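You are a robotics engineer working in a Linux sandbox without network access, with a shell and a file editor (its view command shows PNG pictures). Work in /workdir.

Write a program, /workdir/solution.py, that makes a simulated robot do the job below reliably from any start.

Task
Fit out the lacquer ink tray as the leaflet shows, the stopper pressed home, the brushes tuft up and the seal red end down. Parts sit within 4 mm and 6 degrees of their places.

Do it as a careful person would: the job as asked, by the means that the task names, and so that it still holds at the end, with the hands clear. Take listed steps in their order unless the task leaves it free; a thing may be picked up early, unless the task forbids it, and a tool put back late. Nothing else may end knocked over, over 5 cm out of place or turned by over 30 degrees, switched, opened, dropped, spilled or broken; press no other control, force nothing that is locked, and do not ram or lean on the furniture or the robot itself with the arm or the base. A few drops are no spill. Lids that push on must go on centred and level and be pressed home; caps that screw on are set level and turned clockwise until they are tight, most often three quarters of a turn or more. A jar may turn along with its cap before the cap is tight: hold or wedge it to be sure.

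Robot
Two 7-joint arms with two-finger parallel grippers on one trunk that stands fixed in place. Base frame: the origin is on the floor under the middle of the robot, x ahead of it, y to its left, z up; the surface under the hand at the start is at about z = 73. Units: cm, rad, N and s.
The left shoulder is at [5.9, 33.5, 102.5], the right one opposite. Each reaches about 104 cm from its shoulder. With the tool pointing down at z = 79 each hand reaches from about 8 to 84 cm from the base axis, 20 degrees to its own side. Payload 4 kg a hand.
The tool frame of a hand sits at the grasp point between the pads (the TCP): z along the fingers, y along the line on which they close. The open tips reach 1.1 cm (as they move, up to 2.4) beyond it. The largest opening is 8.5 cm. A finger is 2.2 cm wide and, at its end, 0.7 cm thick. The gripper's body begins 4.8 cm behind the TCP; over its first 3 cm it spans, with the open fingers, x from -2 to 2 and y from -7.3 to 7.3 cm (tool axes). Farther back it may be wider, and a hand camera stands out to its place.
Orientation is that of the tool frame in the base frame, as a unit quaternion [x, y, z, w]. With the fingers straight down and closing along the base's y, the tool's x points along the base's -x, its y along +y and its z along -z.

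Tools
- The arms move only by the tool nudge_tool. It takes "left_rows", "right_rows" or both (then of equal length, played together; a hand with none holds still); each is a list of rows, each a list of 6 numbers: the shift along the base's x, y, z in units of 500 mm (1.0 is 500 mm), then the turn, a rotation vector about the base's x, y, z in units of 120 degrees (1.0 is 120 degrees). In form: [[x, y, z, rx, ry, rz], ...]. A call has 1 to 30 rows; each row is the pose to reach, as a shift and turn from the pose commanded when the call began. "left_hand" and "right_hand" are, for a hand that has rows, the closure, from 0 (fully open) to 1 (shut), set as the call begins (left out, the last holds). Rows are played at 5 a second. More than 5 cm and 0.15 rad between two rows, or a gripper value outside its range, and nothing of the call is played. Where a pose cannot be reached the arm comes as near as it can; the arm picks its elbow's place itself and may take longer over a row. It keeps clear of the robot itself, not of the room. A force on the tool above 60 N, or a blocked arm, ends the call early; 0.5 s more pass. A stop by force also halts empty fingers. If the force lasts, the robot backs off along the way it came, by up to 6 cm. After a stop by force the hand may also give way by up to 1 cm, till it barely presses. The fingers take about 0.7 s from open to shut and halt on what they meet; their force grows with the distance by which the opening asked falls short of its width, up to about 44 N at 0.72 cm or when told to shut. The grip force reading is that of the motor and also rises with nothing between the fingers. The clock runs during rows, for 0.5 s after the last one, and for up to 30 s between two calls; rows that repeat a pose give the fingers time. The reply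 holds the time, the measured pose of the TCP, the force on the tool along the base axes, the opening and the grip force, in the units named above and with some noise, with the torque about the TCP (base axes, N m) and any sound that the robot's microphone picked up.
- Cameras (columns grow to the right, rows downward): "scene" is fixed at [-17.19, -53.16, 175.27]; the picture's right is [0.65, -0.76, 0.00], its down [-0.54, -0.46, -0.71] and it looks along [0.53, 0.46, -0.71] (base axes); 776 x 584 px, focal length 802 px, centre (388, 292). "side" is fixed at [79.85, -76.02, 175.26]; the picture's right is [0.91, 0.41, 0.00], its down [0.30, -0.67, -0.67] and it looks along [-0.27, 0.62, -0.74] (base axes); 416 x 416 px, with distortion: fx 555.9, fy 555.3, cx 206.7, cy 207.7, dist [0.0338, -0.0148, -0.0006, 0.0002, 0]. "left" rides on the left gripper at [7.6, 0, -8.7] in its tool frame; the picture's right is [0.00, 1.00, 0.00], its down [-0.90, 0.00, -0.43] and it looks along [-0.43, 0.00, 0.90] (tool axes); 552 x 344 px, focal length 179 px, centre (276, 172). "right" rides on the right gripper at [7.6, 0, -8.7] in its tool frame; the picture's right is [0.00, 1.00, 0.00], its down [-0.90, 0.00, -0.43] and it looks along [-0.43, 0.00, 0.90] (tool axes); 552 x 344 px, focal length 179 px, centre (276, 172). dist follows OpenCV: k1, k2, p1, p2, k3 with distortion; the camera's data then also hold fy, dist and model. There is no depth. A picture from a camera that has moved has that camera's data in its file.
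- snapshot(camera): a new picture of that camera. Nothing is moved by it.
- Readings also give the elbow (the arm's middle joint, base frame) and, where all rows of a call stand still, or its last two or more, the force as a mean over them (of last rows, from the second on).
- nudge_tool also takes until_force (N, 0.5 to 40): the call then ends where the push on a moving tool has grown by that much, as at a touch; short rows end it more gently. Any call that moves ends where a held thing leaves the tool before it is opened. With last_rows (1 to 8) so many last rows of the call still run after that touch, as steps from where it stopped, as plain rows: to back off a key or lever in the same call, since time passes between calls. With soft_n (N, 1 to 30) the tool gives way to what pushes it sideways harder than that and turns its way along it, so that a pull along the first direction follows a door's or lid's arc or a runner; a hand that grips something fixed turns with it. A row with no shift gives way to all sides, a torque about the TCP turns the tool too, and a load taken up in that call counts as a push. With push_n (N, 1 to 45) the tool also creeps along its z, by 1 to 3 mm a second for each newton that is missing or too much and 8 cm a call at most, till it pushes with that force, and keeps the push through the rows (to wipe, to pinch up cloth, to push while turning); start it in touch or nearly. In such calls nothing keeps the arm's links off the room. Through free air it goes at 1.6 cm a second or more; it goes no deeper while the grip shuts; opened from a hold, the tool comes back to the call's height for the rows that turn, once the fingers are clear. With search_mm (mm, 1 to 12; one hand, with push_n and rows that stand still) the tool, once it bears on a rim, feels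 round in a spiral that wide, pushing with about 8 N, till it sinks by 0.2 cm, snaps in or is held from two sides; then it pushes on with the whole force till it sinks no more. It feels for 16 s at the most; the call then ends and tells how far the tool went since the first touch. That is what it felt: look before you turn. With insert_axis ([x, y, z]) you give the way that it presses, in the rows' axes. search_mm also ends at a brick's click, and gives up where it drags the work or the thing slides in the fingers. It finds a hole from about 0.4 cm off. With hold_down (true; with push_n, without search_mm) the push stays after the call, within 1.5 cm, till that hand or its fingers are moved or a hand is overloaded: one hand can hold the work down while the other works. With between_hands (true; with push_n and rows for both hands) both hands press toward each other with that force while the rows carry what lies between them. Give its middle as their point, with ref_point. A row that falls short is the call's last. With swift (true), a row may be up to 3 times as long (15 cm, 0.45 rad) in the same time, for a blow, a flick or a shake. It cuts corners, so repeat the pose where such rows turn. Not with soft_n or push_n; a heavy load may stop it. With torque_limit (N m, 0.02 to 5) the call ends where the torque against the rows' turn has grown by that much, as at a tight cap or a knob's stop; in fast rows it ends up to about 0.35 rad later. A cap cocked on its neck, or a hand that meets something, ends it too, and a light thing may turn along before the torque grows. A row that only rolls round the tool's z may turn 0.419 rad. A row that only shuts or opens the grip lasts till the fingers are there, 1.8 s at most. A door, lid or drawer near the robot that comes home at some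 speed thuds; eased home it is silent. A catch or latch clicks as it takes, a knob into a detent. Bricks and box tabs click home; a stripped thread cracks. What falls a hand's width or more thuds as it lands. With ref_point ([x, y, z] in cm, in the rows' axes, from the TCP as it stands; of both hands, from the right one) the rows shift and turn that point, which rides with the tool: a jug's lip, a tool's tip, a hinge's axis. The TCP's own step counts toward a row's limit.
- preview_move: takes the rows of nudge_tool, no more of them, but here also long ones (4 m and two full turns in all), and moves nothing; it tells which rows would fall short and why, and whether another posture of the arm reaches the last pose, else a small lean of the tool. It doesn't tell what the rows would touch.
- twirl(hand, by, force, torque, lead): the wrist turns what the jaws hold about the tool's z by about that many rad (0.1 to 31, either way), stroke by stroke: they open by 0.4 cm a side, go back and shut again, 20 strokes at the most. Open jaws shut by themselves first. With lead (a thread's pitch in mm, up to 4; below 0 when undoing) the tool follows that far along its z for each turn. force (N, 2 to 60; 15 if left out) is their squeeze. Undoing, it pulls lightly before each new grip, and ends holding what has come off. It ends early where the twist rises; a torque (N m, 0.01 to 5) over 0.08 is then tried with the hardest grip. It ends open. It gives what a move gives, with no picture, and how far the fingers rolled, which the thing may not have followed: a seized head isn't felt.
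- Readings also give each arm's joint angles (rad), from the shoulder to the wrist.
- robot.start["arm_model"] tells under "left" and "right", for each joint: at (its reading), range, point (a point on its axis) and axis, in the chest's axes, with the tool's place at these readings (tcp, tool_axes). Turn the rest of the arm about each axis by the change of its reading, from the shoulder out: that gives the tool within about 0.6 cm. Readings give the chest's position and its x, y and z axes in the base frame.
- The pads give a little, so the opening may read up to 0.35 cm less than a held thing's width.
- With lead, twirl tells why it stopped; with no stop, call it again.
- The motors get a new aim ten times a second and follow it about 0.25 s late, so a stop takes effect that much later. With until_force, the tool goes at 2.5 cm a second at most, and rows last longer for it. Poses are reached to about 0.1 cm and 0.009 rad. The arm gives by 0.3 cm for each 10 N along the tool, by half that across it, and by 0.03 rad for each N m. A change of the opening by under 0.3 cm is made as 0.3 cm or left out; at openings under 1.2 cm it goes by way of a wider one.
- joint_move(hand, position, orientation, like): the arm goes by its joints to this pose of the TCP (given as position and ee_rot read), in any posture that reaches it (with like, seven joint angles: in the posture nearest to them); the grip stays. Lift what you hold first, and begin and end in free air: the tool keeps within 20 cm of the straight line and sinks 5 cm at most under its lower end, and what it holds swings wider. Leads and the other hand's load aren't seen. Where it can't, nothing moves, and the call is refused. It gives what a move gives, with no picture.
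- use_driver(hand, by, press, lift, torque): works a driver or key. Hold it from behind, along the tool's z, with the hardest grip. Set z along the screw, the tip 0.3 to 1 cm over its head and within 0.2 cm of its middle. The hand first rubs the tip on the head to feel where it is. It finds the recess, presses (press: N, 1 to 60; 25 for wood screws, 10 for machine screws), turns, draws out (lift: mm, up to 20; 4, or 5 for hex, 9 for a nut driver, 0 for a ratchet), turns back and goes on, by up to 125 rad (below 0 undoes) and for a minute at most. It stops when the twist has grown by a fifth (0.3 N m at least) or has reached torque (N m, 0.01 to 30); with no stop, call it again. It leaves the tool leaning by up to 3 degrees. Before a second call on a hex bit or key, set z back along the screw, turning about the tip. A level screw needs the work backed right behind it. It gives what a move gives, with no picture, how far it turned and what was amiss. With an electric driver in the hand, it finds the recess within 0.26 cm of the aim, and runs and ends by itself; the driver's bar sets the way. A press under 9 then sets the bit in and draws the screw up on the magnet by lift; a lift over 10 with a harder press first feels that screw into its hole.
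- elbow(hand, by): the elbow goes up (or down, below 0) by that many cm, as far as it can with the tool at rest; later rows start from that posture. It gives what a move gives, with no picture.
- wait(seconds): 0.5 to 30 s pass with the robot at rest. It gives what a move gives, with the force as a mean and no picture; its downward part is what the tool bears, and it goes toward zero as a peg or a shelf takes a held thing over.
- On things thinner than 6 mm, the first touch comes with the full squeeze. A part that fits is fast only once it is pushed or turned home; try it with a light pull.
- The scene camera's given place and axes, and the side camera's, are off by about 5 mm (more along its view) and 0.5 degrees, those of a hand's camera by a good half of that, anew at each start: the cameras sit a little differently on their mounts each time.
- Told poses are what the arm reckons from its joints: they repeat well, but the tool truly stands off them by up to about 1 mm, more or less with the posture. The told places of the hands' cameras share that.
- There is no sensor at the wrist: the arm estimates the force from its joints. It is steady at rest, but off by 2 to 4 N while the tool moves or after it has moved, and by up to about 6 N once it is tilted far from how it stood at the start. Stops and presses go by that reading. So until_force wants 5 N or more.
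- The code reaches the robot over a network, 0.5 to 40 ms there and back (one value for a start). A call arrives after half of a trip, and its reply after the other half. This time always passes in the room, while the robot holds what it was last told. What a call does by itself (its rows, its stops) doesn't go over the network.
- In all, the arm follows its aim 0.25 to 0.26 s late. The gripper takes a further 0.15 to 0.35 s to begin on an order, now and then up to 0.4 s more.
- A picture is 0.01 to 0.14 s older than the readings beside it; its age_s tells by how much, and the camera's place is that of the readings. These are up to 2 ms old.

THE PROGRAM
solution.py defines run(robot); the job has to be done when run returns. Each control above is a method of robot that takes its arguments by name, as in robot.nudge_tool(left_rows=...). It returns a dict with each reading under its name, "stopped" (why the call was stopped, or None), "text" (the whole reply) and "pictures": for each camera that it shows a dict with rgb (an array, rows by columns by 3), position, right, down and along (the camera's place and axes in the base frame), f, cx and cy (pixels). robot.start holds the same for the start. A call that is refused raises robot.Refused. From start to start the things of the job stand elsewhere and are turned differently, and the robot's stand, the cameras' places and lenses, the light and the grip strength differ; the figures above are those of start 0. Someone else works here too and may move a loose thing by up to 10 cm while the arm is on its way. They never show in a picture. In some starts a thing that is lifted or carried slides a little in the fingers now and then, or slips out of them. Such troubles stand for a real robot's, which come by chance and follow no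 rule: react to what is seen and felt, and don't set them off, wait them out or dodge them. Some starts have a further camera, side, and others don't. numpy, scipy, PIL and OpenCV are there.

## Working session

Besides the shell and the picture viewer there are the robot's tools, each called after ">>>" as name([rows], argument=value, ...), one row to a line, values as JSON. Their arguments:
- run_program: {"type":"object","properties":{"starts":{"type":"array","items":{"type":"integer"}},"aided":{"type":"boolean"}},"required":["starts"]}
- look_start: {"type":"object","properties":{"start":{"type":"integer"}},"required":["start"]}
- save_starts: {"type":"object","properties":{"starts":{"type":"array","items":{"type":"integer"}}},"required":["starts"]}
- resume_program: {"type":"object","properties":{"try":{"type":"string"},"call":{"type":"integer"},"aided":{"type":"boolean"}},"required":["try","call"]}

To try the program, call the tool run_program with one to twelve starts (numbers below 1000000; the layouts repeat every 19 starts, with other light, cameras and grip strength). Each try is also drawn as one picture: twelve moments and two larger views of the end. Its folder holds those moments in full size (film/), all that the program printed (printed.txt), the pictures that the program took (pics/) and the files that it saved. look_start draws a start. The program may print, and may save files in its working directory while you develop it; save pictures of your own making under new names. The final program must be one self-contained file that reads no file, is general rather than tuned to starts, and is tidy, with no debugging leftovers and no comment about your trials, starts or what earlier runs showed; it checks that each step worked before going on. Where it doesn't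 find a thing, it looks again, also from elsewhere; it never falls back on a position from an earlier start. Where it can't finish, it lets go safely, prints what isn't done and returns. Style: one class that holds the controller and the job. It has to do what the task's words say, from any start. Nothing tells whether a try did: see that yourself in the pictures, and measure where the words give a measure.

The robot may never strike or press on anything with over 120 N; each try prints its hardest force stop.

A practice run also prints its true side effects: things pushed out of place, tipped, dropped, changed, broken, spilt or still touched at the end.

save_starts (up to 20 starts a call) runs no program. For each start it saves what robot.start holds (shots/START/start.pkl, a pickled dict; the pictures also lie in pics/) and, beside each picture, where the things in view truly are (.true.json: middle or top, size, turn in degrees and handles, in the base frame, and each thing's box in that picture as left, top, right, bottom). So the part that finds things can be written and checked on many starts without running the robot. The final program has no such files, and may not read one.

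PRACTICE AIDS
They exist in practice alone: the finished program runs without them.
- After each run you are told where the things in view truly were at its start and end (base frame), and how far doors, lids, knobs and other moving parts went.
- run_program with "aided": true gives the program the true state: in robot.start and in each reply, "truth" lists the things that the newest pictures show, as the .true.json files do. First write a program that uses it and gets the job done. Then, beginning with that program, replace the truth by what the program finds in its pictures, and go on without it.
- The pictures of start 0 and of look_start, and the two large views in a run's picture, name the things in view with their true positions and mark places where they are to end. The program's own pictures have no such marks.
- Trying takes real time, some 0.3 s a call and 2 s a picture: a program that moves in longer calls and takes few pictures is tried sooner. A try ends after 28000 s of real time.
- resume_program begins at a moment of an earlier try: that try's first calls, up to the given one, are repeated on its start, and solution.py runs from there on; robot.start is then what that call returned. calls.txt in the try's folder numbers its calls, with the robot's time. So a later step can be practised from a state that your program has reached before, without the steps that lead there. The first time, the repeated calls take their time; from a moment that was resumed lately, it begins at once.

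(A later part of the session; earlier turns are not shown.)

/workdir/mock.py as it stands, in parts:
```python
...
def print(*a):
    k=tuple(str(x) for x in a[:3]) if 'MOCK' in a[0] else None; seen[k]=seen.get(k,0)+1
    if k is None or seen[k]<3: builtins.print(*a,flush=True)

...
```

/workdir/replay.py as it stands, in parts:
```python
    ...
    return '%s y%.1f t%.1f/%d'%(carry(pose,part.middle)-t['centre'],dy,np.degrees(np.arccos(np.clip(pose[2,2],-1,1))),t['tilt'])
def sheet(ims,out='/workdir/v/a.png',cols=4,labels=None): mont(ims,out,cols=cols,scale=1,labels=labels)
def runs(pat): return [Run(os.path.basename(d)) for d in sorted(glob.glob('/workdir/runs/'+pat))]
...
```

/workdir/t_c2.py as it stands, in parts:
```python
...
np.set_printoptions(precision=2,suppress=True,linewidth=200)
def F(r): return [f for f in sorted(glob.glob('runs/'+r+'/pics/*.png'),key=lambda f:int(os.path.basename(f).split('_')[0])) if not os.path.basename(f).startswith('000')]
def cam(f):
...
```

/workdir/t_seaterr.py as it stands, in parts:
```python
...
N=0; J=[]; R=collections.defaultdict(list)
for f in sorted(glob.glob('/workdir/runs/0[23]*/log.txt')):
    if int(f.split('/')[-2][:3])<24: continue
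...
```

```bash
cd /workdir; cat src/e_planner.py; grep -h -A4 "take red brush" runs/03*/log.txt runs/02[2-9]*/log.txt | grep -E "take|held" | sed -E 's/ +/ /g' | cut -c1-150 | head -40
```

```text
# ----------------------------------------------------------------------------------- planning

MAX_LEAN, FULL_GAP = 65.0, 8.52
CAMERA_PLACE = np.array([7.6, 0.0, -10.0])
ROW_UNITS = np.repeat([50.0, np.radians(120)], 3)


@functools.lru_cache(maxsize=None)
def gripper_points(gap):
    """Points on the pads' ends, on the whole fingers, and on the body of the gripper."""
    solids = gripper_solids(gap)
    pads = np.vstack([solid.corners for solid in solids[:2]])
    fingers = [solid.corners for solid in solids[:8]] + [edge_points([solid], 0.5).points for solid in solids[:6]]
    fingers += [edge_points([solid], 0.9).points for solid in solids[6:8]]
    body = [solid.corners for solid in solids[8:]] + [face_points(solids[6:], 1.3).points]
    body = np.vstack(body)
    return np.float32(pads[pads[:, 2] > 0]), np.float32(np.vstack(fingers)), np.float32(body[body[:, 2] < -4.7])


def grasps_of(part, pinch):
    """Poses of the tool in the part's frame, by direction and by place, and how insecure each hold is."""
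    low, high = np.array([(pinch.xs[k], 0.0, pinch.zs[k]) for k in (0, 1)])
    xs, zs = (np.linspace(a - 1.05, b + 1.05, 2 * round((b - a + 2.1) / 0.3) + 1) if b - a < 4
              else np.linspace(a, b, 17) for a, b in (pinch.xs, pinch.zs))
    places = np.array([(x, 0.0, z) for x in xs for z in zs])
    flips = (0, 180) if len(part.symmetries) % 2 else (0,)
    turns = np.array([turn("y", pitch) @ turn("z", flip) for pitch in range(0, 360, 15) for flip in flips])
    tools = rigid(np.c_[places, 0 * places]) @ turns[:, None] @ shift(z=1.1 - fingertip(pinch.width))
    contacts = np.clip(places, low, high)
    x, _, z = np.moveaxis((contacts - places) @ turns[:, :3, :3], -1, 0)
    bite = np.min([1.1 - abs(x), 1.1 - z, (1.8 - abs(x) - z) / np.sqrt(2)], 0)
    lever = np.linalg.norm(carry(pinch.frame, contacts) - part.balance, axis=1)
    cost = 0.6 / np.maximum(bite, 0.1) ** 2 + part.heft * lever
    pad = tools[..., 2, :] @ np.c_[gripper_solids(pinch.width)[0].corners, np.ones(12)].T
    cost[(bite < 0.3) | (pad.min(-1) < pinch.span[0]) | (pad.max(-1) > pinch.span[1])] = np.inf
    clarity = (unit(carry(pinch.frame @ turns, CAMERA_PLACE)) @ part.aspects.T).max(1)
    cost += 2.0 * (clarity.max() - clarity)[:, None]
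    return pinch.frame @ tools, cost


def site_of(relief, solids):
    """The reliefs, with their margins, that the gripper must clear where these solids lie."""
    whole = relief_of(solids, relief)
    return SimpleNamespace(shut=widened(relief, 0.1), open=widened(whole, 0.1), body=widened(whole, 0.7),
                           near=widened(relief, 0.5), far=widened(relief, 1.5))


def fit_at(site, tools, width, allowance):
    """For each pose of the tool at a site: how cramped it is, the best opening, and how far it must stay up."""
    tools, options = np.float32(tools), []
    shut = carry(tools, gripper_points(width)[1])
    for slack, cost in ((1.6, 0.0), (0.7, 0.6)):
        gap = float(np.clip(width + slack, 1.4, FULL_GAP))
        fingers, body = (carry(tools, points) for points in gripper_points(gap)[1:])
        drop = np.max([0.12 - headroom(site.shut, shut), 0.12 - headroom(site.open, fingers),
                       0.6 - headroom(site.body, body), np.zeros(len(tools))], 0)
        cost += (0.8 * (headroom(site.near, fingers) + drop < 0) + 0.8 * (headroom(site.far, body) + drop < 1.2)
                 + 0.5 * (drop > 0) + 2.5 * drop)
        options.append([np.where(drop > allowance, np.inf, cost), np.full(len(tools), gap), drop])
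    return np.where(options[0][0] <= options[1][0], *options)


def cheapest(own, ends, examine, limit):
    """The row of least cost and its best column at each end, or None if it costs more than the limit.

    The tables of the ends hold lower bounds; examine(end, rows, columns) gives what is still to be added.
    """
    checked = [np.zeros(table.shape, bool) for table in ends]
    for batch in itertools.count(20, 10):
        totals = own + sum(table.min(1) for table in ends)
        rows = np.argsort(totals)[:batch]
        rows = rows[totals[rows] < limit]
        if not len(rows):
            return None
        columns = [table[rows].argmin(1) for table in ends]
        fresh = [~marks[rows, picks] for marks, picks in zip(checked, columns)]
        if not any(flags[0] for flags in fresh):
            return totals[rows[0]], rows[0], [picks[0] for picks in columns]
        for end, flags in enumerate(fresh):
            if flags.any():
                index = rows[flags], columns[end][flags]
                ends[end][index] += examine(end, *index)
                checked[end][index] = True


def straight(start, end):
    """Closely spaced poses from one to another."""
    return stepped(start, np.linspace(0, 1, 400)[:, None] * difference(start, end))


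def sweeps(start, end, home):
    """The ways from one pose to another, each with how much of a detour it is.

    They turn either way round: as the tool leans, or upright in between, or also drawn toward a home place.
    """
    shares = np.linspace(0, 1, 400)[:, None]
    relative = Rotation.from_matrix(end[:3, :3] @ start[:3, :3].T)
    yaw = 2 * np.arctan2(*relative.as_quat(canonical=True)[2:])
    swing = (Rotation.from_rotvec([0, 0, -yaw]) * relative).as_rotvec()
    shifts, bulge = shares * (end - start)[:3, 3], np.clip(4 * np.minimum(shares, 1 - shares), 0, 1)
    for total in (yaw, yaw - np.copysign(2 * np.pi, yaw)):
        turns = Rotation.from_rotvec(shares * (0, 0, total)) * Rotation.from_rotvec(shares * swing)
        axes = turns.apply(start[:3, 2])
        righting = unit(np.cross(axes, (0, 0, -1))) * np.arccos(np.clip(-axes[:, 2:], -1, 1))
        for righted, drawn in ((0, 0.0), (0, 0.4), (1, 0.0), (1, 0.4)):
            steps = np.c_[shifts + drawn * bulge * (home - start[:3, 3] - shifts) * (1, 1, 0),
                          (Rotation.from_rotvec(righted * bulge * righting) * turns).as_rotvec()]
            yield stepped(start, steps), righted, drawn + 0.05 * abs(total)


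def paced(poses, pace):
    """Rows along closely spaced poses, at most the pace apart, and closer at both ends."""
    turns = Rotation.from_matrix(poses[:, :3, :3])
    lengths = np.maximum(np.linalg.norm(np.diff(poses[:, :3, 3], axis=0), axis=1) / pace,
                         (turns[1:] * turns[:-1].inv()).magnitude() / 0.12).cumsum()
    middles = np.arange(int(lengths[-1] + 3) if lengths[-1] > 0.5 else 1) + 0.5
    marks = np.minimum(np.minimum(middles, middles[::-1]) / 2, 1).cumsum()
    return list(poses[1:][np.searchsorted(lengths, lengths[-1] * marks[:-1] / marks[-1])]) + [poses[-1]]
 820 take red brush right cost 1.2 lean 30 gap 2.4000000000000004 grasp [-0.7 0. 7.66] [ 0.5 0. -0.87] err [ 0.01 -0.09 0.04] yaw 0.0 tilt 0.0/0
 827 held 0.76 52.1 [-0.1, -0.6, 0.1]
 672 take red brush right cost 1.2 lean 30 gap 2.4000000000000004 grasp [-0.7 0. 7.66] [ 0.5 0. -0.87] err [ 0.02 -0.03 0.12] yaw 0.0 tilt 0.4/0
 678 held 0.8 39.7 [-0.7, -1.7, -0.2]
 721 take red brush right cost 1.2 lean 32 gap 2.4000000000000004 grasp [-0.7 0. 7.66] [ 0.5 0. -0.87] err [ 0.07 0. -0. ] yaw 0.0 tilt 2.3/2
 727 held 0.76 39.6 [-0.4, -1.4, -0.1]
 580 take red brush right cost 1.3 lean 30 gap 2.4000000000000004 grasp [-0.7 0. 7.66] [ 0.5 0. -0.87] err [0.01 0.01 0.03] yaw 0.0 tilt 0.1/0
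 586 held 0.8 32.7 [-1.5, -0.7, -0.1]
 698 take red brush right cost 1.3 lean 30 gap 2.4000000000000004 grasp [-0.7 0. 7.66] [ 0.5 0. -0.87] err [-0.01 -0.08 0.03] yaw 0.0 tilt 0.0/0
 751 take red brush right cost 7.0 lean 0 gap 2.4000000000000004 grasp [-2.16 0. 5.72] [1. 0. 0.] err [-0.02 -0. -0.02] yaw 0.0 tilt 90.0/90
 757 held 0.75 45.8 [-2.2, 0.5, -2.2]
 777 take red brush right cost 6.3 lean 45 gap 2.4000000000000004 grasp [-1.9 0. 6.72] [ 0.71 0. -0.71] err [ 0.06 -0.13 -0.01] yaw 0.0 tilt 90.0/90
 783 held 0.75 45.5 [0.3, 0.2, -2.9]
 810 take red brush right cost 1.1 lean 30 gap 2.4000000000000004 grasp [-0.7 0. 7.66] [ 0.5 0. -0.87] err [ 0.03 -0.03 -0.11] yaw 0.0 tilt 3.0/3
 816 held 0.75 46.2 [-2.8, -2.1, 1.3]
 618 take red brush right cost 1.3 lean 30 gap 2.4000000000000004 grasp [-0.7 0. 7.66] [ 0.5 0. -0.87] err [ 0.01 -0. 0.04] yaw 0.0 tilt 0.0/0
 624 held 0.8 40.5 [0.1, 2.1, -0.1]
 609 take red brush right cost 1.3 lean 30 gap 2.4000000000000004 grasp [-0.7 0. 7.66] [ 0.5 0. -0.87] err [0.04 0.01 0.05] yaw 0.0 tilt 0.0/0
 611 take red brush right cost 1.3 lean 30 gap 2.4000000000000004 grasp [-0.7 0. 7.66] [ 0.5 0. -0.87] err [-0. 0.02 0.03] yaw 0.0 tilt 0.0/0
 618 held 0.81 36.1 [0.7, -1.7, 0.3]
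 915 take red brush right cost 1.4 lean 30 gap 2.4000000000000004 grasp [-0.7 0. 7.66] [ 0.5 0. -0.87] err [ 0.02 -0. 0.03] yaw 0.0 tilt 0.2/0
 921 held 0.75 43.4 [0.0, 0.9, -0.6]
 644 take red brush right cost 1.3 lean 30 gap 2.4000000000000004 grasp [-0.7 0. 7.66] [ 0.5 0. -0.87] err [-0.02 0.02 0.04] yaw 0.0 tilt 0.0/0
 650 held 0.76 41.0 [-1.1, -0.9, -1.8]
 644 take red brush right cost 1.3 lean 30 gap 2.4000000000000004 grasp [-0.7 0. 7.66] [ 0.5 0. -0.87] err [-0.01 0.06 0.02] yaw 0.0 tilt 0.1/0
 650 held 0.81 31.6 [-1.0, -0.3, -2.8]
 579 take red brush right cost 1.3 lean 30 gap 2.4000000000000004 grasp [-0.7 0. 7.66] [ 0.5 0. -0.87] err [0.02 0.08 0.06] yaw 0.0 tilt 0.0/0
 614 take red brush right cost 1.3 lean 30 gap 2.4000000000000004 grasp [-0.7 0. 7.66] [ 0.5 0. -0.87] err [ 0.02 -0.03 0.06] yaw 0.0 tilt 0.0/0
 620 held 0.81 25.8 [0.2, -0.9, -2.3]
 656 take red brush right cost 1.3 lean 30 gap 2.4000000000000004 grasp [-0.7 0. 7.66] [ 0.5 0. -0.87] err [-0. 0.02 0.05] yaw 0.0 tilt 0.0/0
 698 take red brush right cost 1.4 lean 30 gap 2.4000000000000004 grasp [-0.7 0. 7.66] [ 0.5 0. -0.87] err [0.06 0.03 0.02] yaw 0.0 tilt 0.0/0
 705 held 0.77 36.9 [1.1, -1.8, 2.2]
 754 take red brush right cost 1.2 lean 32 gap 2.4000000000000004 grasp [-0.7 0. 7.66] [ 0.5 0. -0.87] err [0.07 0.06 0.02] yaw 0.0 tilt 2.8/3
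 760 held 0.77 36.7 [0.0, -1.2, 2.3]
 677 take red brush right cost 1.4 lean 30 gap 2.4000000000000004 grasp [-0.85 0. 7.66] [ 0.5 0. -0.87] err [-0.05 -0.03 0.05] yaw 0.0 tilt 0.1/0
 683 held 0.76 42.5 [-3.4, -0.8, 0.9]
 669 take red brush right cost 1.4 lean 31 gap 2.4000000000000004 grasp [-0.85 0. 7.66] [ 0.5 0. -0.87] err [ 0.04 0.12 -0.03] yaw 0.0 tilt 1.3/0
 676 held 0.76 28.1 [-0.9, -0.5, -1.0]
 652 take red brush right cost 1.3 lean 30 gap 2.4000000000000004 grasp [-0.7 0. 7.66] [ 0.5 0. -0.87] err [0.02 0. 0.06] yaw 0.0 tilt 0.0/0
 658 held 0.82 50.2 [1.0, 1.1, -2.9]
```

```bash
cd /workdir; cmp solution.py final_040.py && echo same; cat > sheet.py <<'EOF'
# sheet.py PATTERN: for each run, the last look at the seal and the late look at the ink stick
import cv2,numpy as np,glob,os,sys
ims=[]
for d in sorted(sum((glob.glob('/workdir/runs/'+p) for p in sys.argv[1:]),[])):
    fs=sorted(glob.glob(d+'/pics/*.png'),key=lambda f:int(os.path.basename(f).split('_')[0]))
    for k in (-1,-8):
        im=cv2.imread(fs[k])[0:250,116:436]; im=cv2.convertScaleAbs(im,alpha=1.35); cv2.putText(im,d[-3:],(5,20),0,.6,(0,255,0),2); ims.append(im)
ims+=[ims[0]*0]*(-len(ims)%6)
cv2.imwrite('/workdir/v/a.png',np.vstack([np.hstack(ims[k:k+6]) for k in range(0,len(ims),6)]))
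EOF
python sheet.py '040*' '041*'
```

```text
same
```

View /workdir/v/a.png

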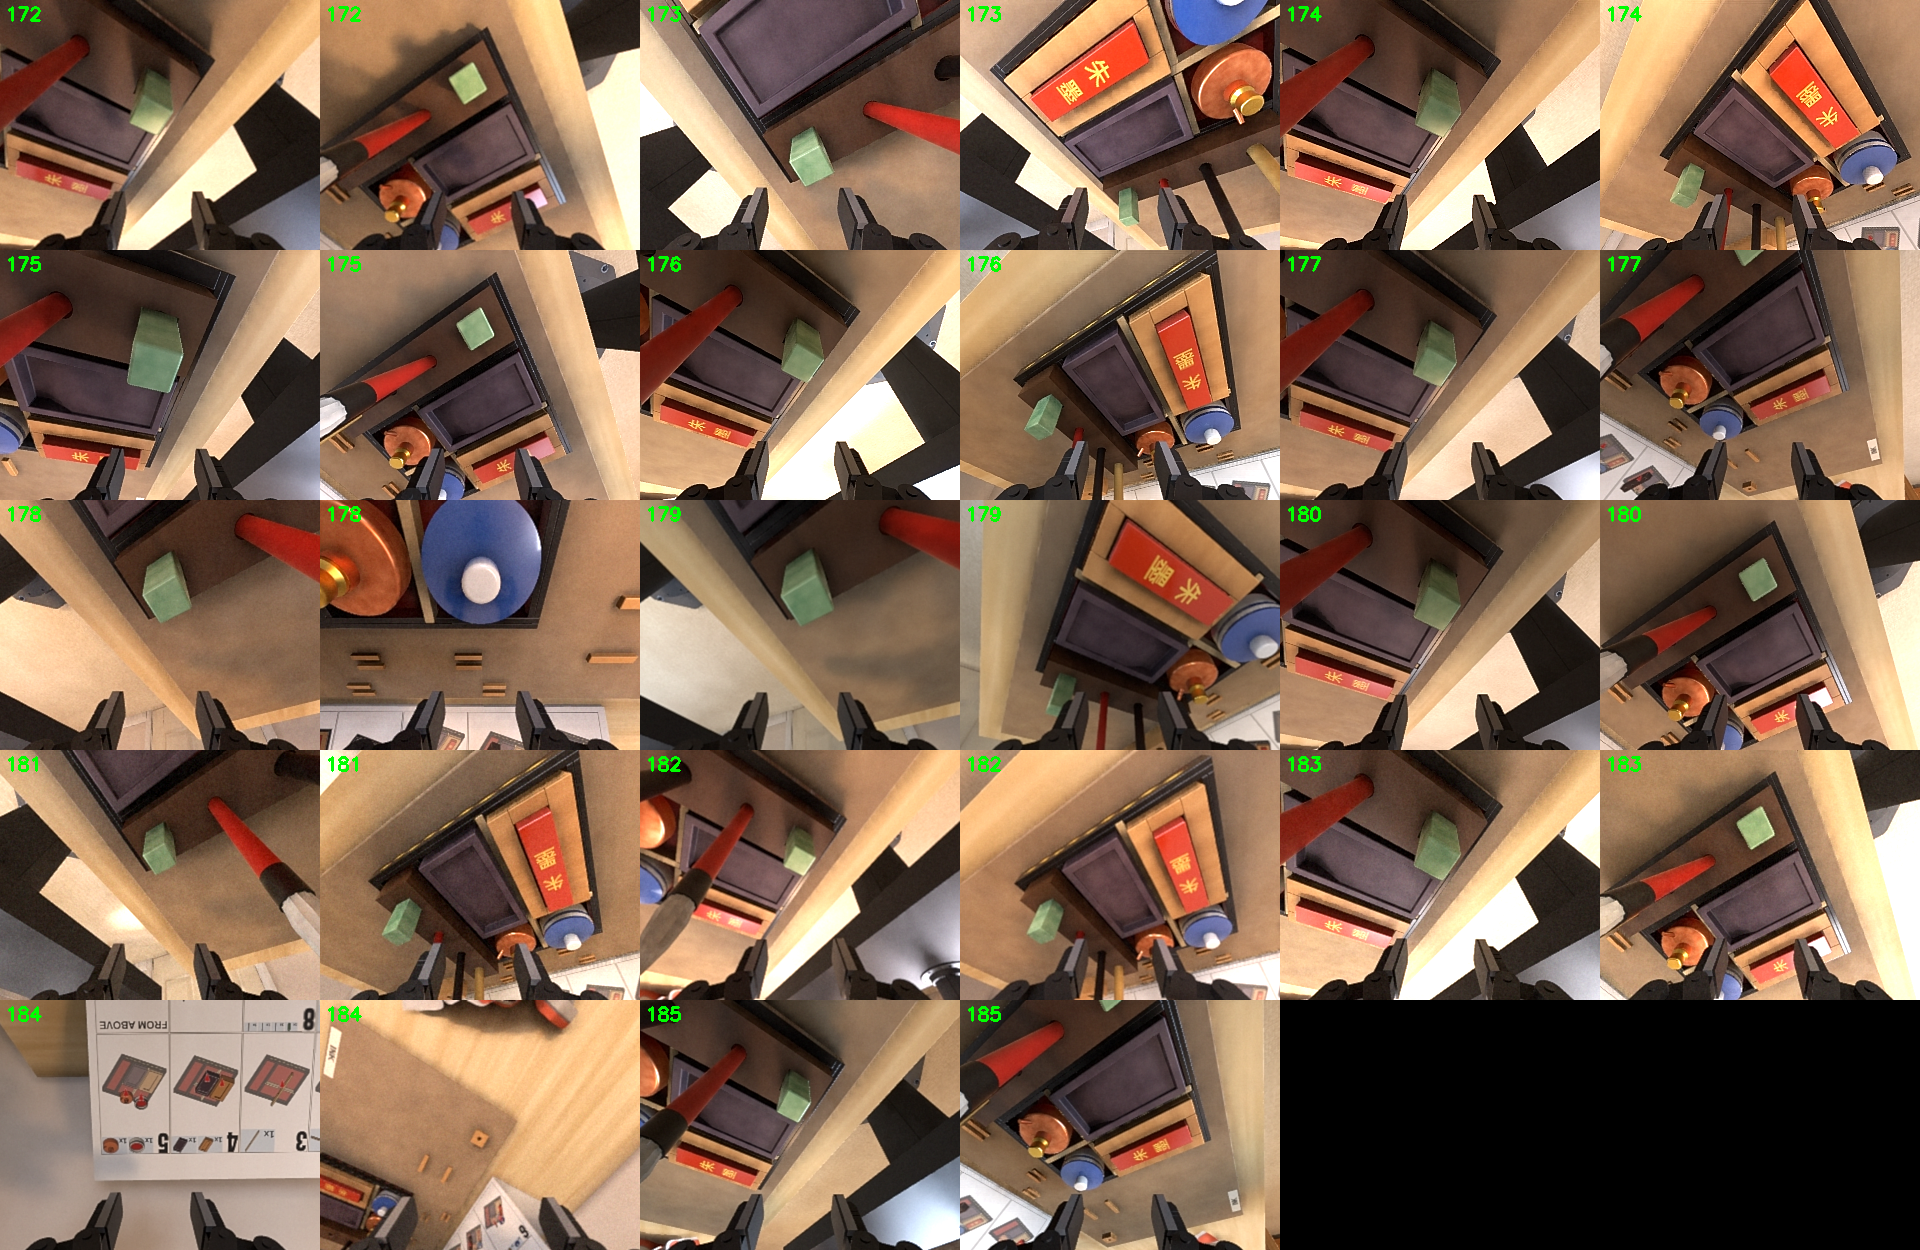

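>>> run_program(starts=[186,187,188,189,190])

```text
start 186: the program ran to its end; ended at 774 s after 429 calls; force stops 0; side effects: none; picture: runs/043_start186/film.png
truly, at the start (base frame, cm): short divider middle [70.0, 7.0, 74.6], turned -90.0 degrees; long divider middle [74.0, 7.0, 74.6], turned -90.0 degrees; purple inkstone middle [49.2, 23.3, 75.1], turned 11.0 degrees; ink stick rest middle [47.3, 34.1, 75.1], turned 85.0 degrees; vermilion ink stick middle [76.1, 35.8, 74.7], turned -27.0 degrees; copper water dropper middle [67.0, 35.7, 75.6], turned 76.0 degrees; seal paste pot middle [65.4, -14.9, 75.1], turned 85.0 degrees; blue porcelain lid middle [52.2, -24.7, 75.2], turned 2.0 degrees; walnut brush stand middle [55.0, -8.0, 75.7], turned -90.0 degrees; bamboo writing brush middle [70.0, -10.0, 83.8], turned -90.0 degrees; black writing brush middle [70.0, -16.0, 83.0], turned -90.0 degrees; red writing brush middle [70.0, -22.0, 82.1], turned -90.0 degrees; green stone seal middle [42.8, -12.0, 76.1], turned 126.0 degrees; brass stopper middle [65.3, 27.2, 74.6], turned 152.0 degrees; lacquer ink tray middle [56.0, 7.0, 74.9], turned -90.0 degrees; ink kit board middle [60.0, 7.0, 75.0], turned -90.0 degrees
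truly, at the end (base frame, cm): short divider middle [58.5, 9.3, 75.2], turned -90.0 degrees; long divider middle [56.0, 9.2, 75.2], turned 0.0 degrees; purple inkstone middle [52.8, 6.0, 75.7], turned -90.0 degrees; ink stick rest middle [52.9, 12.4, 75.7], turned 90.0 degrees; vermilion ink stick middle [53.0, 12.3, 77.1], turned -90.0 degrees; copper water dropper middle [61.8, 6.1, 76.2], turned -90.0 degrees; seal paste pot middle [61.7, 12.5, 75.7], turned 85.0 degrees; blue porcelain lid middle [61.8, 12.5, 77.7], turned 1.0 degrees; walnut brush stand middle [56.1, 0.5, 76.3], turned -90.0 degrees; bamboo writing brush middle [62.4, 0.5, 84.9], turned -90.0 degrees; black writing brush middle [58.2, 0.5, 84.1], turned -74.0 degrees; red writing brush middle [54.0, 0.5, 83.2], turned 105.0 degrees; green stone seal middle [49.8, 0.5, 78.5], turned -90.0 degrees; brass stopper middle [61.8, 6.2, 78.4], turned -127.0 degrees; striped cloth middle [61.5, 56.3, 75.7], its own corners [[71.4, 61.1, 74.8], [74.6, 56.6, 74.4], [52.5, 44.5, 73.0], [51.9, 61.4, 73.0]], 29% lying open
The ink tray is fitted out.

start 187: the program ran to its end; ended at 772 s after 411 calls; force stops 0; side effects: none; picture: runs/043_start187/film.png
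truly, at the start (base frame, cm): short divider middle [61.4, -16.2, 74.6], turned -87.0 degrees; long divider middle [69.0, 2.0, 74.6], turned -90.0 degrees; purple inkstone middle [42.3, 17.9, 75.1], turned -75.0 degrees; ink stick rest middle [44.8, 31.3, 75.1], turned 148.0 degrees; vermilion ink stick middle [65.3, 16.5, 75.0], turned -37.0 degrees; copper water dropper middle [56.5, 31.0, 75.6], turned -90.0 degrees; seal paste pot middle [43.5, -20.5, 75.1], turned -90.0 degrees; blue porcelain lid middle [53.8, -27.8, 75.2], turned 138.0 degrees; walnut brush stand middle [50.0, -13.0, 75.7], turned -90.0 degrees; bamboo writing brush middle [65.0, -15.0, 83.8], turned -90.0 degrees; black writing brush middle [65.0, -21.0, 83.0], turned -90.0 degrees; red writing brush middle [65.0, -27.0, 82.1], turned -90.0 degrees; green stone seal middle [66.1, -35.0, 73.8], turned 179.0 degrees; brass stopper middle [54.9, 13.3, 74.6], turned -132.0 degrees; lacquer ink tray middle [51.0, 2.0, 74.9], turned -90.0 degrees; ink kit board middle [55.0, 2.0, 75.0], turned -90.0 degrees
truly, at the end (base frame, cm): short divider middle [53.6, 4.4, 75.2], turned -90.0 degrees; long divider middle [51.0, 4.4, 75.2], turned 0.0 degrees; purple inkstone middle [47.8, 1.3, 75.7], turned -90.0 degrees; ink stick rest middle [47.9, 7.6, 75.7], turned 91.0 degrees; vermilion ink stick middle [47.9, 7.6, 77.1], turned -89.0 degrees; copper water dropper middle [56.7, 1.2, 76.2], turned -89.0 degrees; seal paste pot middle [56.7, 7.6, 75.7], turned -45.0 degrees; blue porcelain lid middle [56.7, 7.5, 77.7], turned 168.0 degrees; walnut brush stand middle [50.9, -4.4, 76.3], turned -90.0 degrees; bamboo writing brush middle [57.2, -4.4, 84.9], turned -75.0 degrees; black writing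 brush middle [53.0, -4.4, 84.1], turned -60.0 degrees; red writing brush middle [48.8, -4.4, 83.2], turned 90.0 degrees; green stone seal middle [44.6, -4.4, 78.5], turned -180.0 degrees; brass stopper middle [56.7, 1.3, 78.4], turned -130.0 degrees; striped cloth middle [56.5, 51.3, 75.7], its own corners [[66.4, 56.1, 74.8], [69.6, 51.6, 74.4], [47.5, 39.5, 73.0], [46.9, 56.4, 73.0]], 29% lying open
The ink tray is fitted out.

start 188: the program ran to its end; ended at 798 s after 447 calls; force stops 0; side effects: none; picture: runs/043_start188/film.png
truly, at the start (base frame, cm): short divider middle [64.8, 3.7, 74.6], turned -73.0 degrees; long divider middle [65.3, -20.6, 74.6], turned -87.0 degrees; purple inkstone middle [42.5, 3.5, 75.1], turned -90.0 degrees; ink stick rest middle [42.5, 13.0, 75.1], turned -90.0 degrees; vermilion ink stick middle [54.4, 6.2, 75.2], turned -111.0 degrees; copper water dropper middle [54.0, 13.9, 75.6], turned -90.0 degrees; seal paste pot middle [32.8, -39.2, 74.9], turned 73.0 degrees; blue porcelain lid middle [41.4, -36.8, 75.2], turned -78.0 degrees; walnut brush stand middle [47.2, -28.4, 75.7], turned 77.0 degrees; bamboo writing brush middle [60.0, -30.0, 83.8], turned -90.0 degrees; black writing brush middle [60.0, -36.0, 83.0], turned -90.0 degrees; red writing brush middle [60.0, -42.0, 82.1], turned -90.0 degrees; green stone seal middle [45.2, -47.9, 76.1], turned -6.0 degrees; brass stopper middle [59.4, 11.2, 74.6], turned -8.0 degrees; lacquer ink tray middle [46.0, -13.0, 74.9], turned -90.0 degrees; ink kit board middle [50.0, -13.0, 75.0], turned -90.0 degrees
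truly, at the end (base frame, cm): short divider middle [48.6, -10.6, 75.2], turned -90.0 degrees; long divider middle [46.1, -10.6, 75.2], turned 0.0 degrees; purple inkstone middle [42.9, -13.9, 75.7], turned -90.0 degrees; ink stick rest middle [42.9, -7.4, 75.7], turned -89.0 degrees; vermilion ink stick middle [42.9, -7.4, 77.1], turned -90.0 degrees; copper water dropper middle [51.8, -13.9, 76.2], turned -90.0 degrees; seal paste pot middle [51.9, -7.4, 75.7], turned 41.0 degrees; blue porcelain lid middle [51.9, -7.4, 77.7], turned -64.0 degrees; walnut brush stand middle [46.2, -19.5, 76.3], turned -90.0 degrees; bamboo writing brush middle [52.5, -19.4, 84.9], turned -89.0 degrees; black writing brush middle [48.3, -19.5, 84.1], turned -30.0 degrees; red writing brush middle [44.1, -19.5, 83.2], turned 90.0 degrees; green stone seal middle [39.8, -19.6, 78.5], turned 0.0 degrees; brass stopper middle [51.8, -13.8, 78.4], turned 97.0 degrees; striped cloth middle [51.5, 36.3, 75.7], its own corners [[61.4, 41.1, 74.8], [64.6, 36.6, 74.4], [42.5, 24.5, 73.0], [41.9, 41.4, 73.0]], 29% lying open; cloth box middle [45.0, 71.5, 75.5], turned -90.0 degrees
The ink tray is fitted out.

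start 189: the program ran to its end; ended at 713 s after 391 calls; force stops 0; side effects: none; picture: runs/043_start189/film.png
truly, at the start (base frame, cm): short divider middle [70.0, 2.0, 74.6], turned -90.0 degrees; long divider middle [74.0, 2.0, 74.6], turned -90.0 degrees; purple inkstone middle [45.6, 19.8, 75.1], turned 91.0 degrees; ink stick rest middle [50.2, 29.5, 75.1], turned -72.0 degrees; vermilion ink stick middle [66.8, 22.4, 75.0], turned 118.0 degrees; copper water dropper middle [67.0, 30.5, 75.6], turned -46.0 degrees; seal paste pot middle [53.1, -27.0, 75.1], turned 106.0 degrees; blue porcelain lid middle [62.2, -26.4, 75.2], turned 10.0 degrees; walnut brush stand middle [55.0, -13.0, 75.7], turned -90.0 degrees; bamboo writing brush middle [70.0, -15.0, 83.8], turned -90.0 degrees; black writing brush middle [70.0, -21.0, 83.0], turned -90.0 degrees; red writing brush middle [70.0, -27.0, 82.1], turned -90.0 degrees; green stone seal middle [45.2, -25.9, 77.0], turned 1.0 degrees; brass stopper middle [44.2, 14.6, 74.6], turned -157.0 degrees; lacquer ink tray middle [56.0, 2.0, 74.9], turned -90.0 degrees; ink kit board middle [60.0, 2.0, 75.0], turned -90.0 degrees
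truly, at the end (base frame, cm): short divider middle [58.6, 4.4, 75.2], turned -90.0 degrees; long divider middle [56.1, 4.4, 75.2], turned 0.0 degrees; purple inkstone middle [52.9, 1.1, 75.7], turned -90.0 degrees; ink stick rest middle [52.8, 7.6, 75.7], turned -90.0 degrees; vermilion ink stick middle [52.9, 7.6, 77.1], turned -90.0 degrees; copper water dropper middle [61.9, 1.1, 76.2], turned -89.0 degrees; seal paste pot middle [61.9, 7.6, 75.7], turned 166.0 degrees; blue porcelain lid middle [61.9, 7.6, 77.7], turned 40.0 degrees; walnut brush stand middle [56.0, -4.5, 76.3], turned -90.0 degrees; bamboo writing brush middle [62.3, -4.5, 84.9], turned -75.0 degrees; black writing brush middle [58.1, -4.5, 84.1], turned -60.0 degrees; red writing brush middle [53.9, -4.5, 83.2], turned 120.0 degrees; green stone seal middle [49.6, -4.5, 78.5], turned -180.0 degrees; brass stopper middle [61.9, 1.2, 78.4], turned 60.0 degrees; striped cloth middle [61.5, 51.3, 75.7], its own corners [[71.4, 56.1, 74.8], [74.6, 51.6, 74.4], [52.5, 39.5, 73.0], [51.9, 56.4, 73.0]], 29% lying open
The ink tray is fitted out.

start 190: the program ran to its end; ended at 707 s after 393 calls; force stops 0; side effects: none; picture: runs/043_start190/film.png
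truly, at the start (base frame, cm): short divider middle [65.0, 7.0, 74.6], turned -90.0 degrees; long divider middle [69.0, 7.0, 74.6], turned -90.0 degrees; purple inkstone middle [42.8, 23.3, 75.1], turned 104.0 degrees; ink stick rest middle [54.9, 26.5, 75.1], turned -26.0 degrees; vermilion ink stick middle [68.5, 27.2, 74.6], turned -150.0 degrees; copper water dropper middle [60.9, 38.8, 75.6], turned 118.0 degrees; seal paste pot middle [47.0, -19.0, 75.1], turned 77.0 degrees; blue porcelain lid middle [71.9, -19.2, 74.9], turned -88.0 degrees; walnut brush stand middle [50.0, -8.0, 75.7], turned -90.0 degrees; bamboo writing brush middle [65.0, -10.0, 83.8], turned -90.0 degrees; black writing brush middle [65.0, -16.0, 83.0], turned -90.0 degrees; red writing brush middle [65.0, -22.0, 82.1], turned -90.0 degrees; green stone seal middle [57.2, -21.2, 77.0], turned -158.0 degrees; brass stopper middle [69.3, 38.1, 74.6], turned 3.0 degrees; lacquer ink tray middle [51.0, 7.0, 74.9], turned -90.0 degrees; ink kit board middle [55.0, 7.0, 75.0], turned -90.0 degrees
truly, at the end (base frame, cm): short divider middle [53.5, 9.3, 75.2], turned -90.0 degrees; long divider middle [51.0, 9.3, 75.2], turned 0.0 degrees; purple inkstone middle [47.8, 6.1, 75.7], turned -89.0 degrees; ink stick rest middle [47.7, 12.5, 75.7], turned -91.0 degrees; vermilion ink stick middle [47.7, 12.6, 77.1], turned -90.0 degrees; copper water dropper middle [56.8, 6.0, 76.2], turned -90.0 degrees; seal paste pot middle [56.8, 12.6, 75.7], turned 91.0 degrees; blue porcelain lid middle [56.7, 12.6, 77.7], turned -42.0 degrees; walnut brush stand middle [51.1, 0.4, 76.3], turned -90.0 degrees; bamboo writing brush middle [57.4, 0.4, 84.9], turned -90.0 degrees; black writing brush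 middle [53.2, 0.3, 84.1], turned -29.0 degrees; red writing brush middle [49.0, 0.3, 83.2], turned -30.0 degrees; green stone seal middle [44.7, 0.3, 78.5], turned 0.0 degrees; brass stopper middle [56.8, 6.1, 78.4], turned -110.0 degrees; striped cloth middle [56.5, 56.3, 75.7], its own corners [[66.4, 61.1, 74.8], [69.6, 56.6, 74.4], [47.5, 44.5, 73.0], [46.9, 61.4, 73.0]], 29% lying open
The ink tray is fitted out.
```

```bash
cd /workdir; python sheet.py '043*'; cat > measure.py <<'EOF'
import numpy as np
# order: short long inkstone rest stick dropper pot lid stand bamboo black red seal stopper (true end x,y as reported)
E=np.array([(2.5,2.4),(0,2.4),(-3.25,-.8),(-3.25,5.6),(-3.25,5.6),(5.75,-.9),(5.75,5.6),(5.75,5.6),(0,-6.5),(6.3,-6.5),(2.1,-6.5),(-2.1,-6.5),(-6.3,-6.5),(5.75,-.8)])
N='short long inkstone rest stick dropper pot lid stand bamboo black red seal stopper'.split()
D='''172 46 2 48.5 4.5 46.0 4.4 42.8 1.2 42.8 7.7 42.7 7.7 51.7 1.2 51.8 7.6 51.8 7.6 46.0 -4.4 52.3 -4.4 48.1 -4.3 43.9 -4.4 39.7 -4.5 51.7 1.3
173 46 2 48.6 4.4 46.1 4.4 42.8 1.3 42.8 7.5 42.9 7.5 51.7 1.2 51.8 7.6 51.8 7.6 46.1 -4.4 52.4 -4.4 48.1 -4.4 44.0 -4.4 39.7 -4.5 51.7 1.3
174 46 -13 48.6 -10.5 46.1 -10.5 42.8 -13.7 42.8 -7.4 42.8 -7.3 51.9 -13.9 51.9 -7.3 51.9 -7.4 46.0 -19.4 52.3 -19.3 48.1 -19.3 43.9 -19.4 39.6 -19.4 51.9 -13.7
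175 41 -8 43.5 -5.6 41.0 -5.6 37.8 -8.8 37.7 -2.3 37.6 -2.4 46.5 -9.0 46.7 -2.4 46.7 -2.4 41.0 -14.5 47.2 -14.4 43.0 -14.5 38.9 -14.6 34.7 -14.5 46.5 -8.9
176 56 2 58.5 4.4 56.1 4.4 52.9 1.1 52.8 7.6 52.9 7.5 61.8 1.0 61.7 7.6 61.6 7.6 55.9 -4.5 62.3 -4.6 58.0 -4.6 53.8 -4.5 49.5 -4.5 61.8 1.1
177 51 2 53.5 4.4 51.0 4.4 47.9 1.3 47.8 7.6 47.7 7.6 56.8 1.1 56.9 7.6 56.9 7.5 51.1 -4.5 57.4 -4.5 53.1 -4.5 49.0 -4.6 44.7 -4.6 56.8 1.2
178 61 -8 63.5 -5.6 61.1 -5.6 57.9 -8.8 57.8 -2.4 57.7 -2.4 66.7 -8.9 66.7 -2.4 66.7 -2.4 61.0 -14.4 67.4 -14.4 63.1 -14.4 58.9 -14.4 54.7 -14.4 66.7 -8.8
179 61 -8 63.6 -5.6 61.2 -5.6 57.9 -8.8 57.9 -2.4 57.9 -2.4 66.6 -9.1 66.8 -2.4 66.8 -2.4 61.1 -14.5 67.5 -14.5 63.2 -14.5 59.0 -14.5 54.8 -14.5 66.6 -9.0
180 51 -3 53.5 -0.6 51.1 -0.6 47.9 -3.8 47.8 2.6 47.7 2.5 56.7 -3.9 56.8 2.6 56.8 2.6 51.0 -9.4 57.2 -9.4 53.1 -9.4 48.8 -9.4 44.6 -9.4 56.7 -3.8
181 46 2 48.6 4.3 46.1 4.4 42.9 1.2 42.8 7.5 42.7 7.5 51.7 1.1 51.8 7.4 51.9 7.4 46.2 -4.5 52.5 -4.5 48.3 -4.5 44.0 -4.4 39.8 -4.5 51.7 1.2
182 41 -3 43.5 -0.6 40.9 -0.6 37.8 -3.8 37.8 2.6 37.7 2.5 47.0 -4.0 46.8 2.6 46.8 2.7 41.0 -9.4 47.3 -9.5 43.0 -9.4 38.8 -9.4 34.6 -9.5 47.0 -3.9
183 46 2 48.5 4.4 46.0 4.3 42.8 1.2 42.8 7.6 42.8 7.5 51.7 1.1 51.8 7.6 51.9 7.5 46.1 -4.5 52.4 -4.6 48.1 -4.6 43.9 -4.5 39.7 -4.5 51.7 1.2
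185 46 2 48.5 4.4 46.1 4.4 42.9 1.2 42.7 7.7 42.7 7.7 51.6 1.0 51.7 7.7 51.7 7.7 46.0 -4.6 52.2 -4.6 48.0 -4.5 43.8 -4.5 39.6 -4.6 51.6 1.2
186 56 7 58.5 9.3 56.0 9.2 52.8 6.0 52.9 12.4 53.0 12.3 61.8 6.1 61.7 12.5 61.8 12.5 56.1 0.5 62.4 0.5 58.2 0.5 54.0 0.5 49.8 0.5 61.8 6.2
187 51 2 53.6 4.4 51.0 4.4 47.8 1.3 47.9 7.6 47.9 7.6 56.7 1.2 56.7 7.6 56.7 7.5 50.9 -4.4 57.2 -4.4 53.0 -4.4 48.8 -4.4 44.6 -4.4 56.7 1.3
188 46 -13 48.6 -10.6 46.1 -10.6 42.9 -13.9 42.9 -7.4 42.9 -7.4 51.8 -13.9 51.9 -7.4 51.9 -7.4 46.2 -19.5 52.5 -19.4 48.3 -19.5 44.1 -19.5 39.8 -19.6 51.8 -13.8
189 56 2 58.6 4.4 56.1 4.4 52.9 1.1 52.8 7.6 52.9 7.6 61.9 1.1 61.9 7.6 61.9 7.6 56.0 -4.5 62.3 -4.5 58.1 -4.5 53.9 -4.5 49.6 -4.5 61.9 1.2
190 51 7 53.5 9.3 51.0 9.3 47.8 6.1 47.7 12.5 47.7 12.6 56.8 6.0 56.8 12.6 56.7 12.6 51.1 0.4 57.4 0.4 53.2 0.3 49.0 0.3 44.7 0.3 56.8 6.1'''
for l in D.split('\n'):
    v=np.array(l.split(),float); P=v[3:].reshape(-1,2); tray=(P-E)[:2].mean(0)
    d=np.linalg.norm(P-E-tray,axis=1); d0=np.linalg.norm(P-E-v[1:3],axis=1)
    print(int(v[0]),'worst vs dividers %.2f %s; vs tray start %.2f %s'%(d.max(),N[d.argmax()],d0.max(),N[d0.argmax()]))
EOF
python measure.py; cmp solution.py final_040.py && cmp solution.py runs/043_start190/solution.py && echo "solution.py is the version that ran"; grep -n -i -E "start [0-9]|trial run|debug|TODO" solution.py | head; head -22 solution.py
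```

```text
172 worst vs dividers 0.15 black; vs tray start 0.20 black
173 worst vs dividers 0.18 dropper; vs tray start 0.18 stick
174 worst vs dividers 0.20 seal; vs tray start 0.20 bamboo
175 worst vs dividers 0.27 dropper; vs tray start 0.27 dropper
176 worst vs dividers 0.25 seal; vs tray start 0.20 seal
177 worst vs dividers 0.18 lid; vs tray start 0.18 inkstone
178 worst vs dividers 0.11 bamboo; vs tray start 0.15 inkstone
179 worst vs dividers 0.36 dropper; vs tray start 0.25 dropper
180 worst vs dividers 0.18 red; vs tray start 0.15 inkstone
181 worst vs dividers 0.16 pot; vs tray start 0.25 lid
182 worst vs dividers 0.32 dropper; vs tray start 0.27 dropper
183 worst vs dividers 0.16 lid; vs tray start 0.18 lid
185 worst vs dividers 0.22 dropper; vs tray start 0.18 dropper
186 worst vs dividers 0.29 stick; vs tray start 0.39 stick
187 worst vs dividers 0.18 stand; vs tray start 0.15 rest
188 worst vs dividers 0.14 bamboo; vs tray start 0.22 bamboo
189 worst vs dividers 0.20 seal; vs tray start 0.18 inkstone
190 worst vs dividers 0.14 black; vs tray start 0.22 black
solution.py is the version that ran
"""Fits out the lacquer ink tray as its leaflet shows.

Every part is modelled by convex solids and found by fitting that model to pictures of the hand
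cameras. A planner picks a grasp that is clear both where the part lies and where it belongs,
each part is set in by touch, and every step is checked before the next one begins.
Lengths are in cm, angles in degrees unless said otherwise, and a pose is a 4 x 4 matrix.
"""
import contextlib
import functools
import itertools
from types import SimpleNamespace

import cv2
import numpy as np
from scipy.spatial.transform import Rotation


# ---------------------------------------------------------------------------------- geometry

def shift(x=0.0, y=0.0, z=0.0):
    pose = np.eye(4)
    pose[:3, 3] = x, y, z
```

View /workdir/v/a.png

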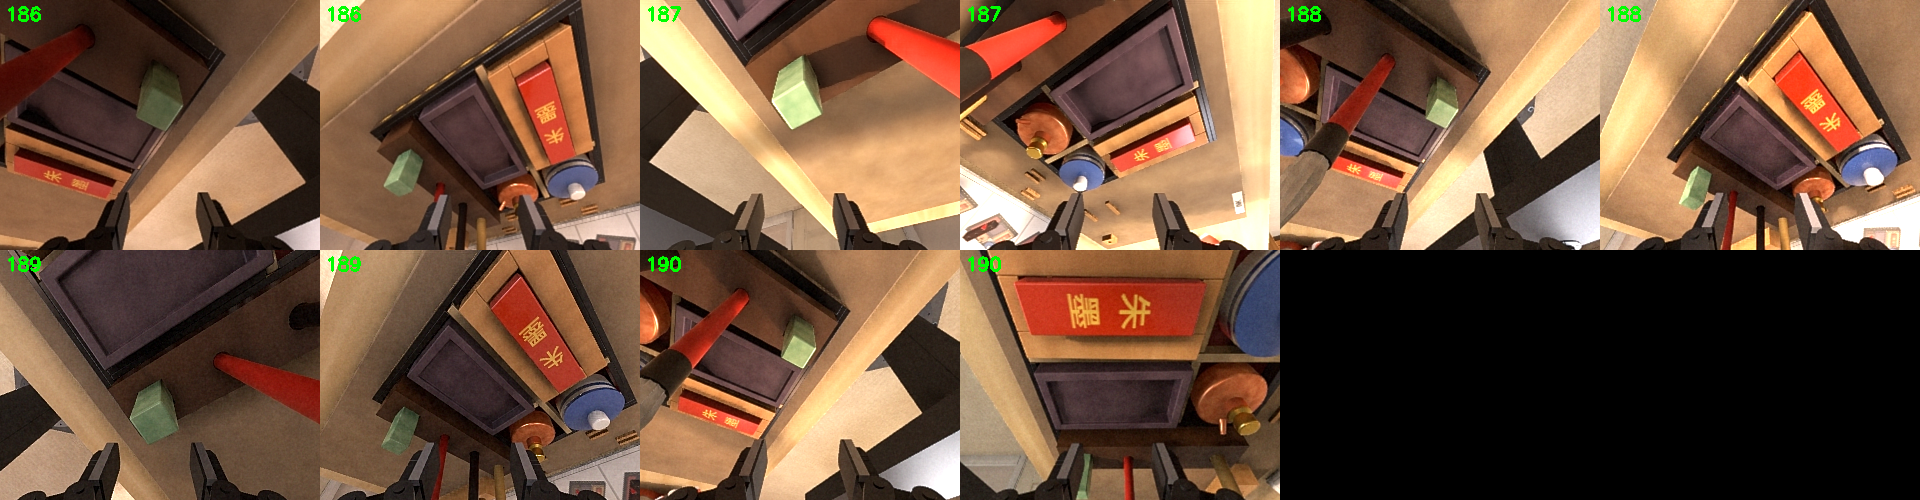

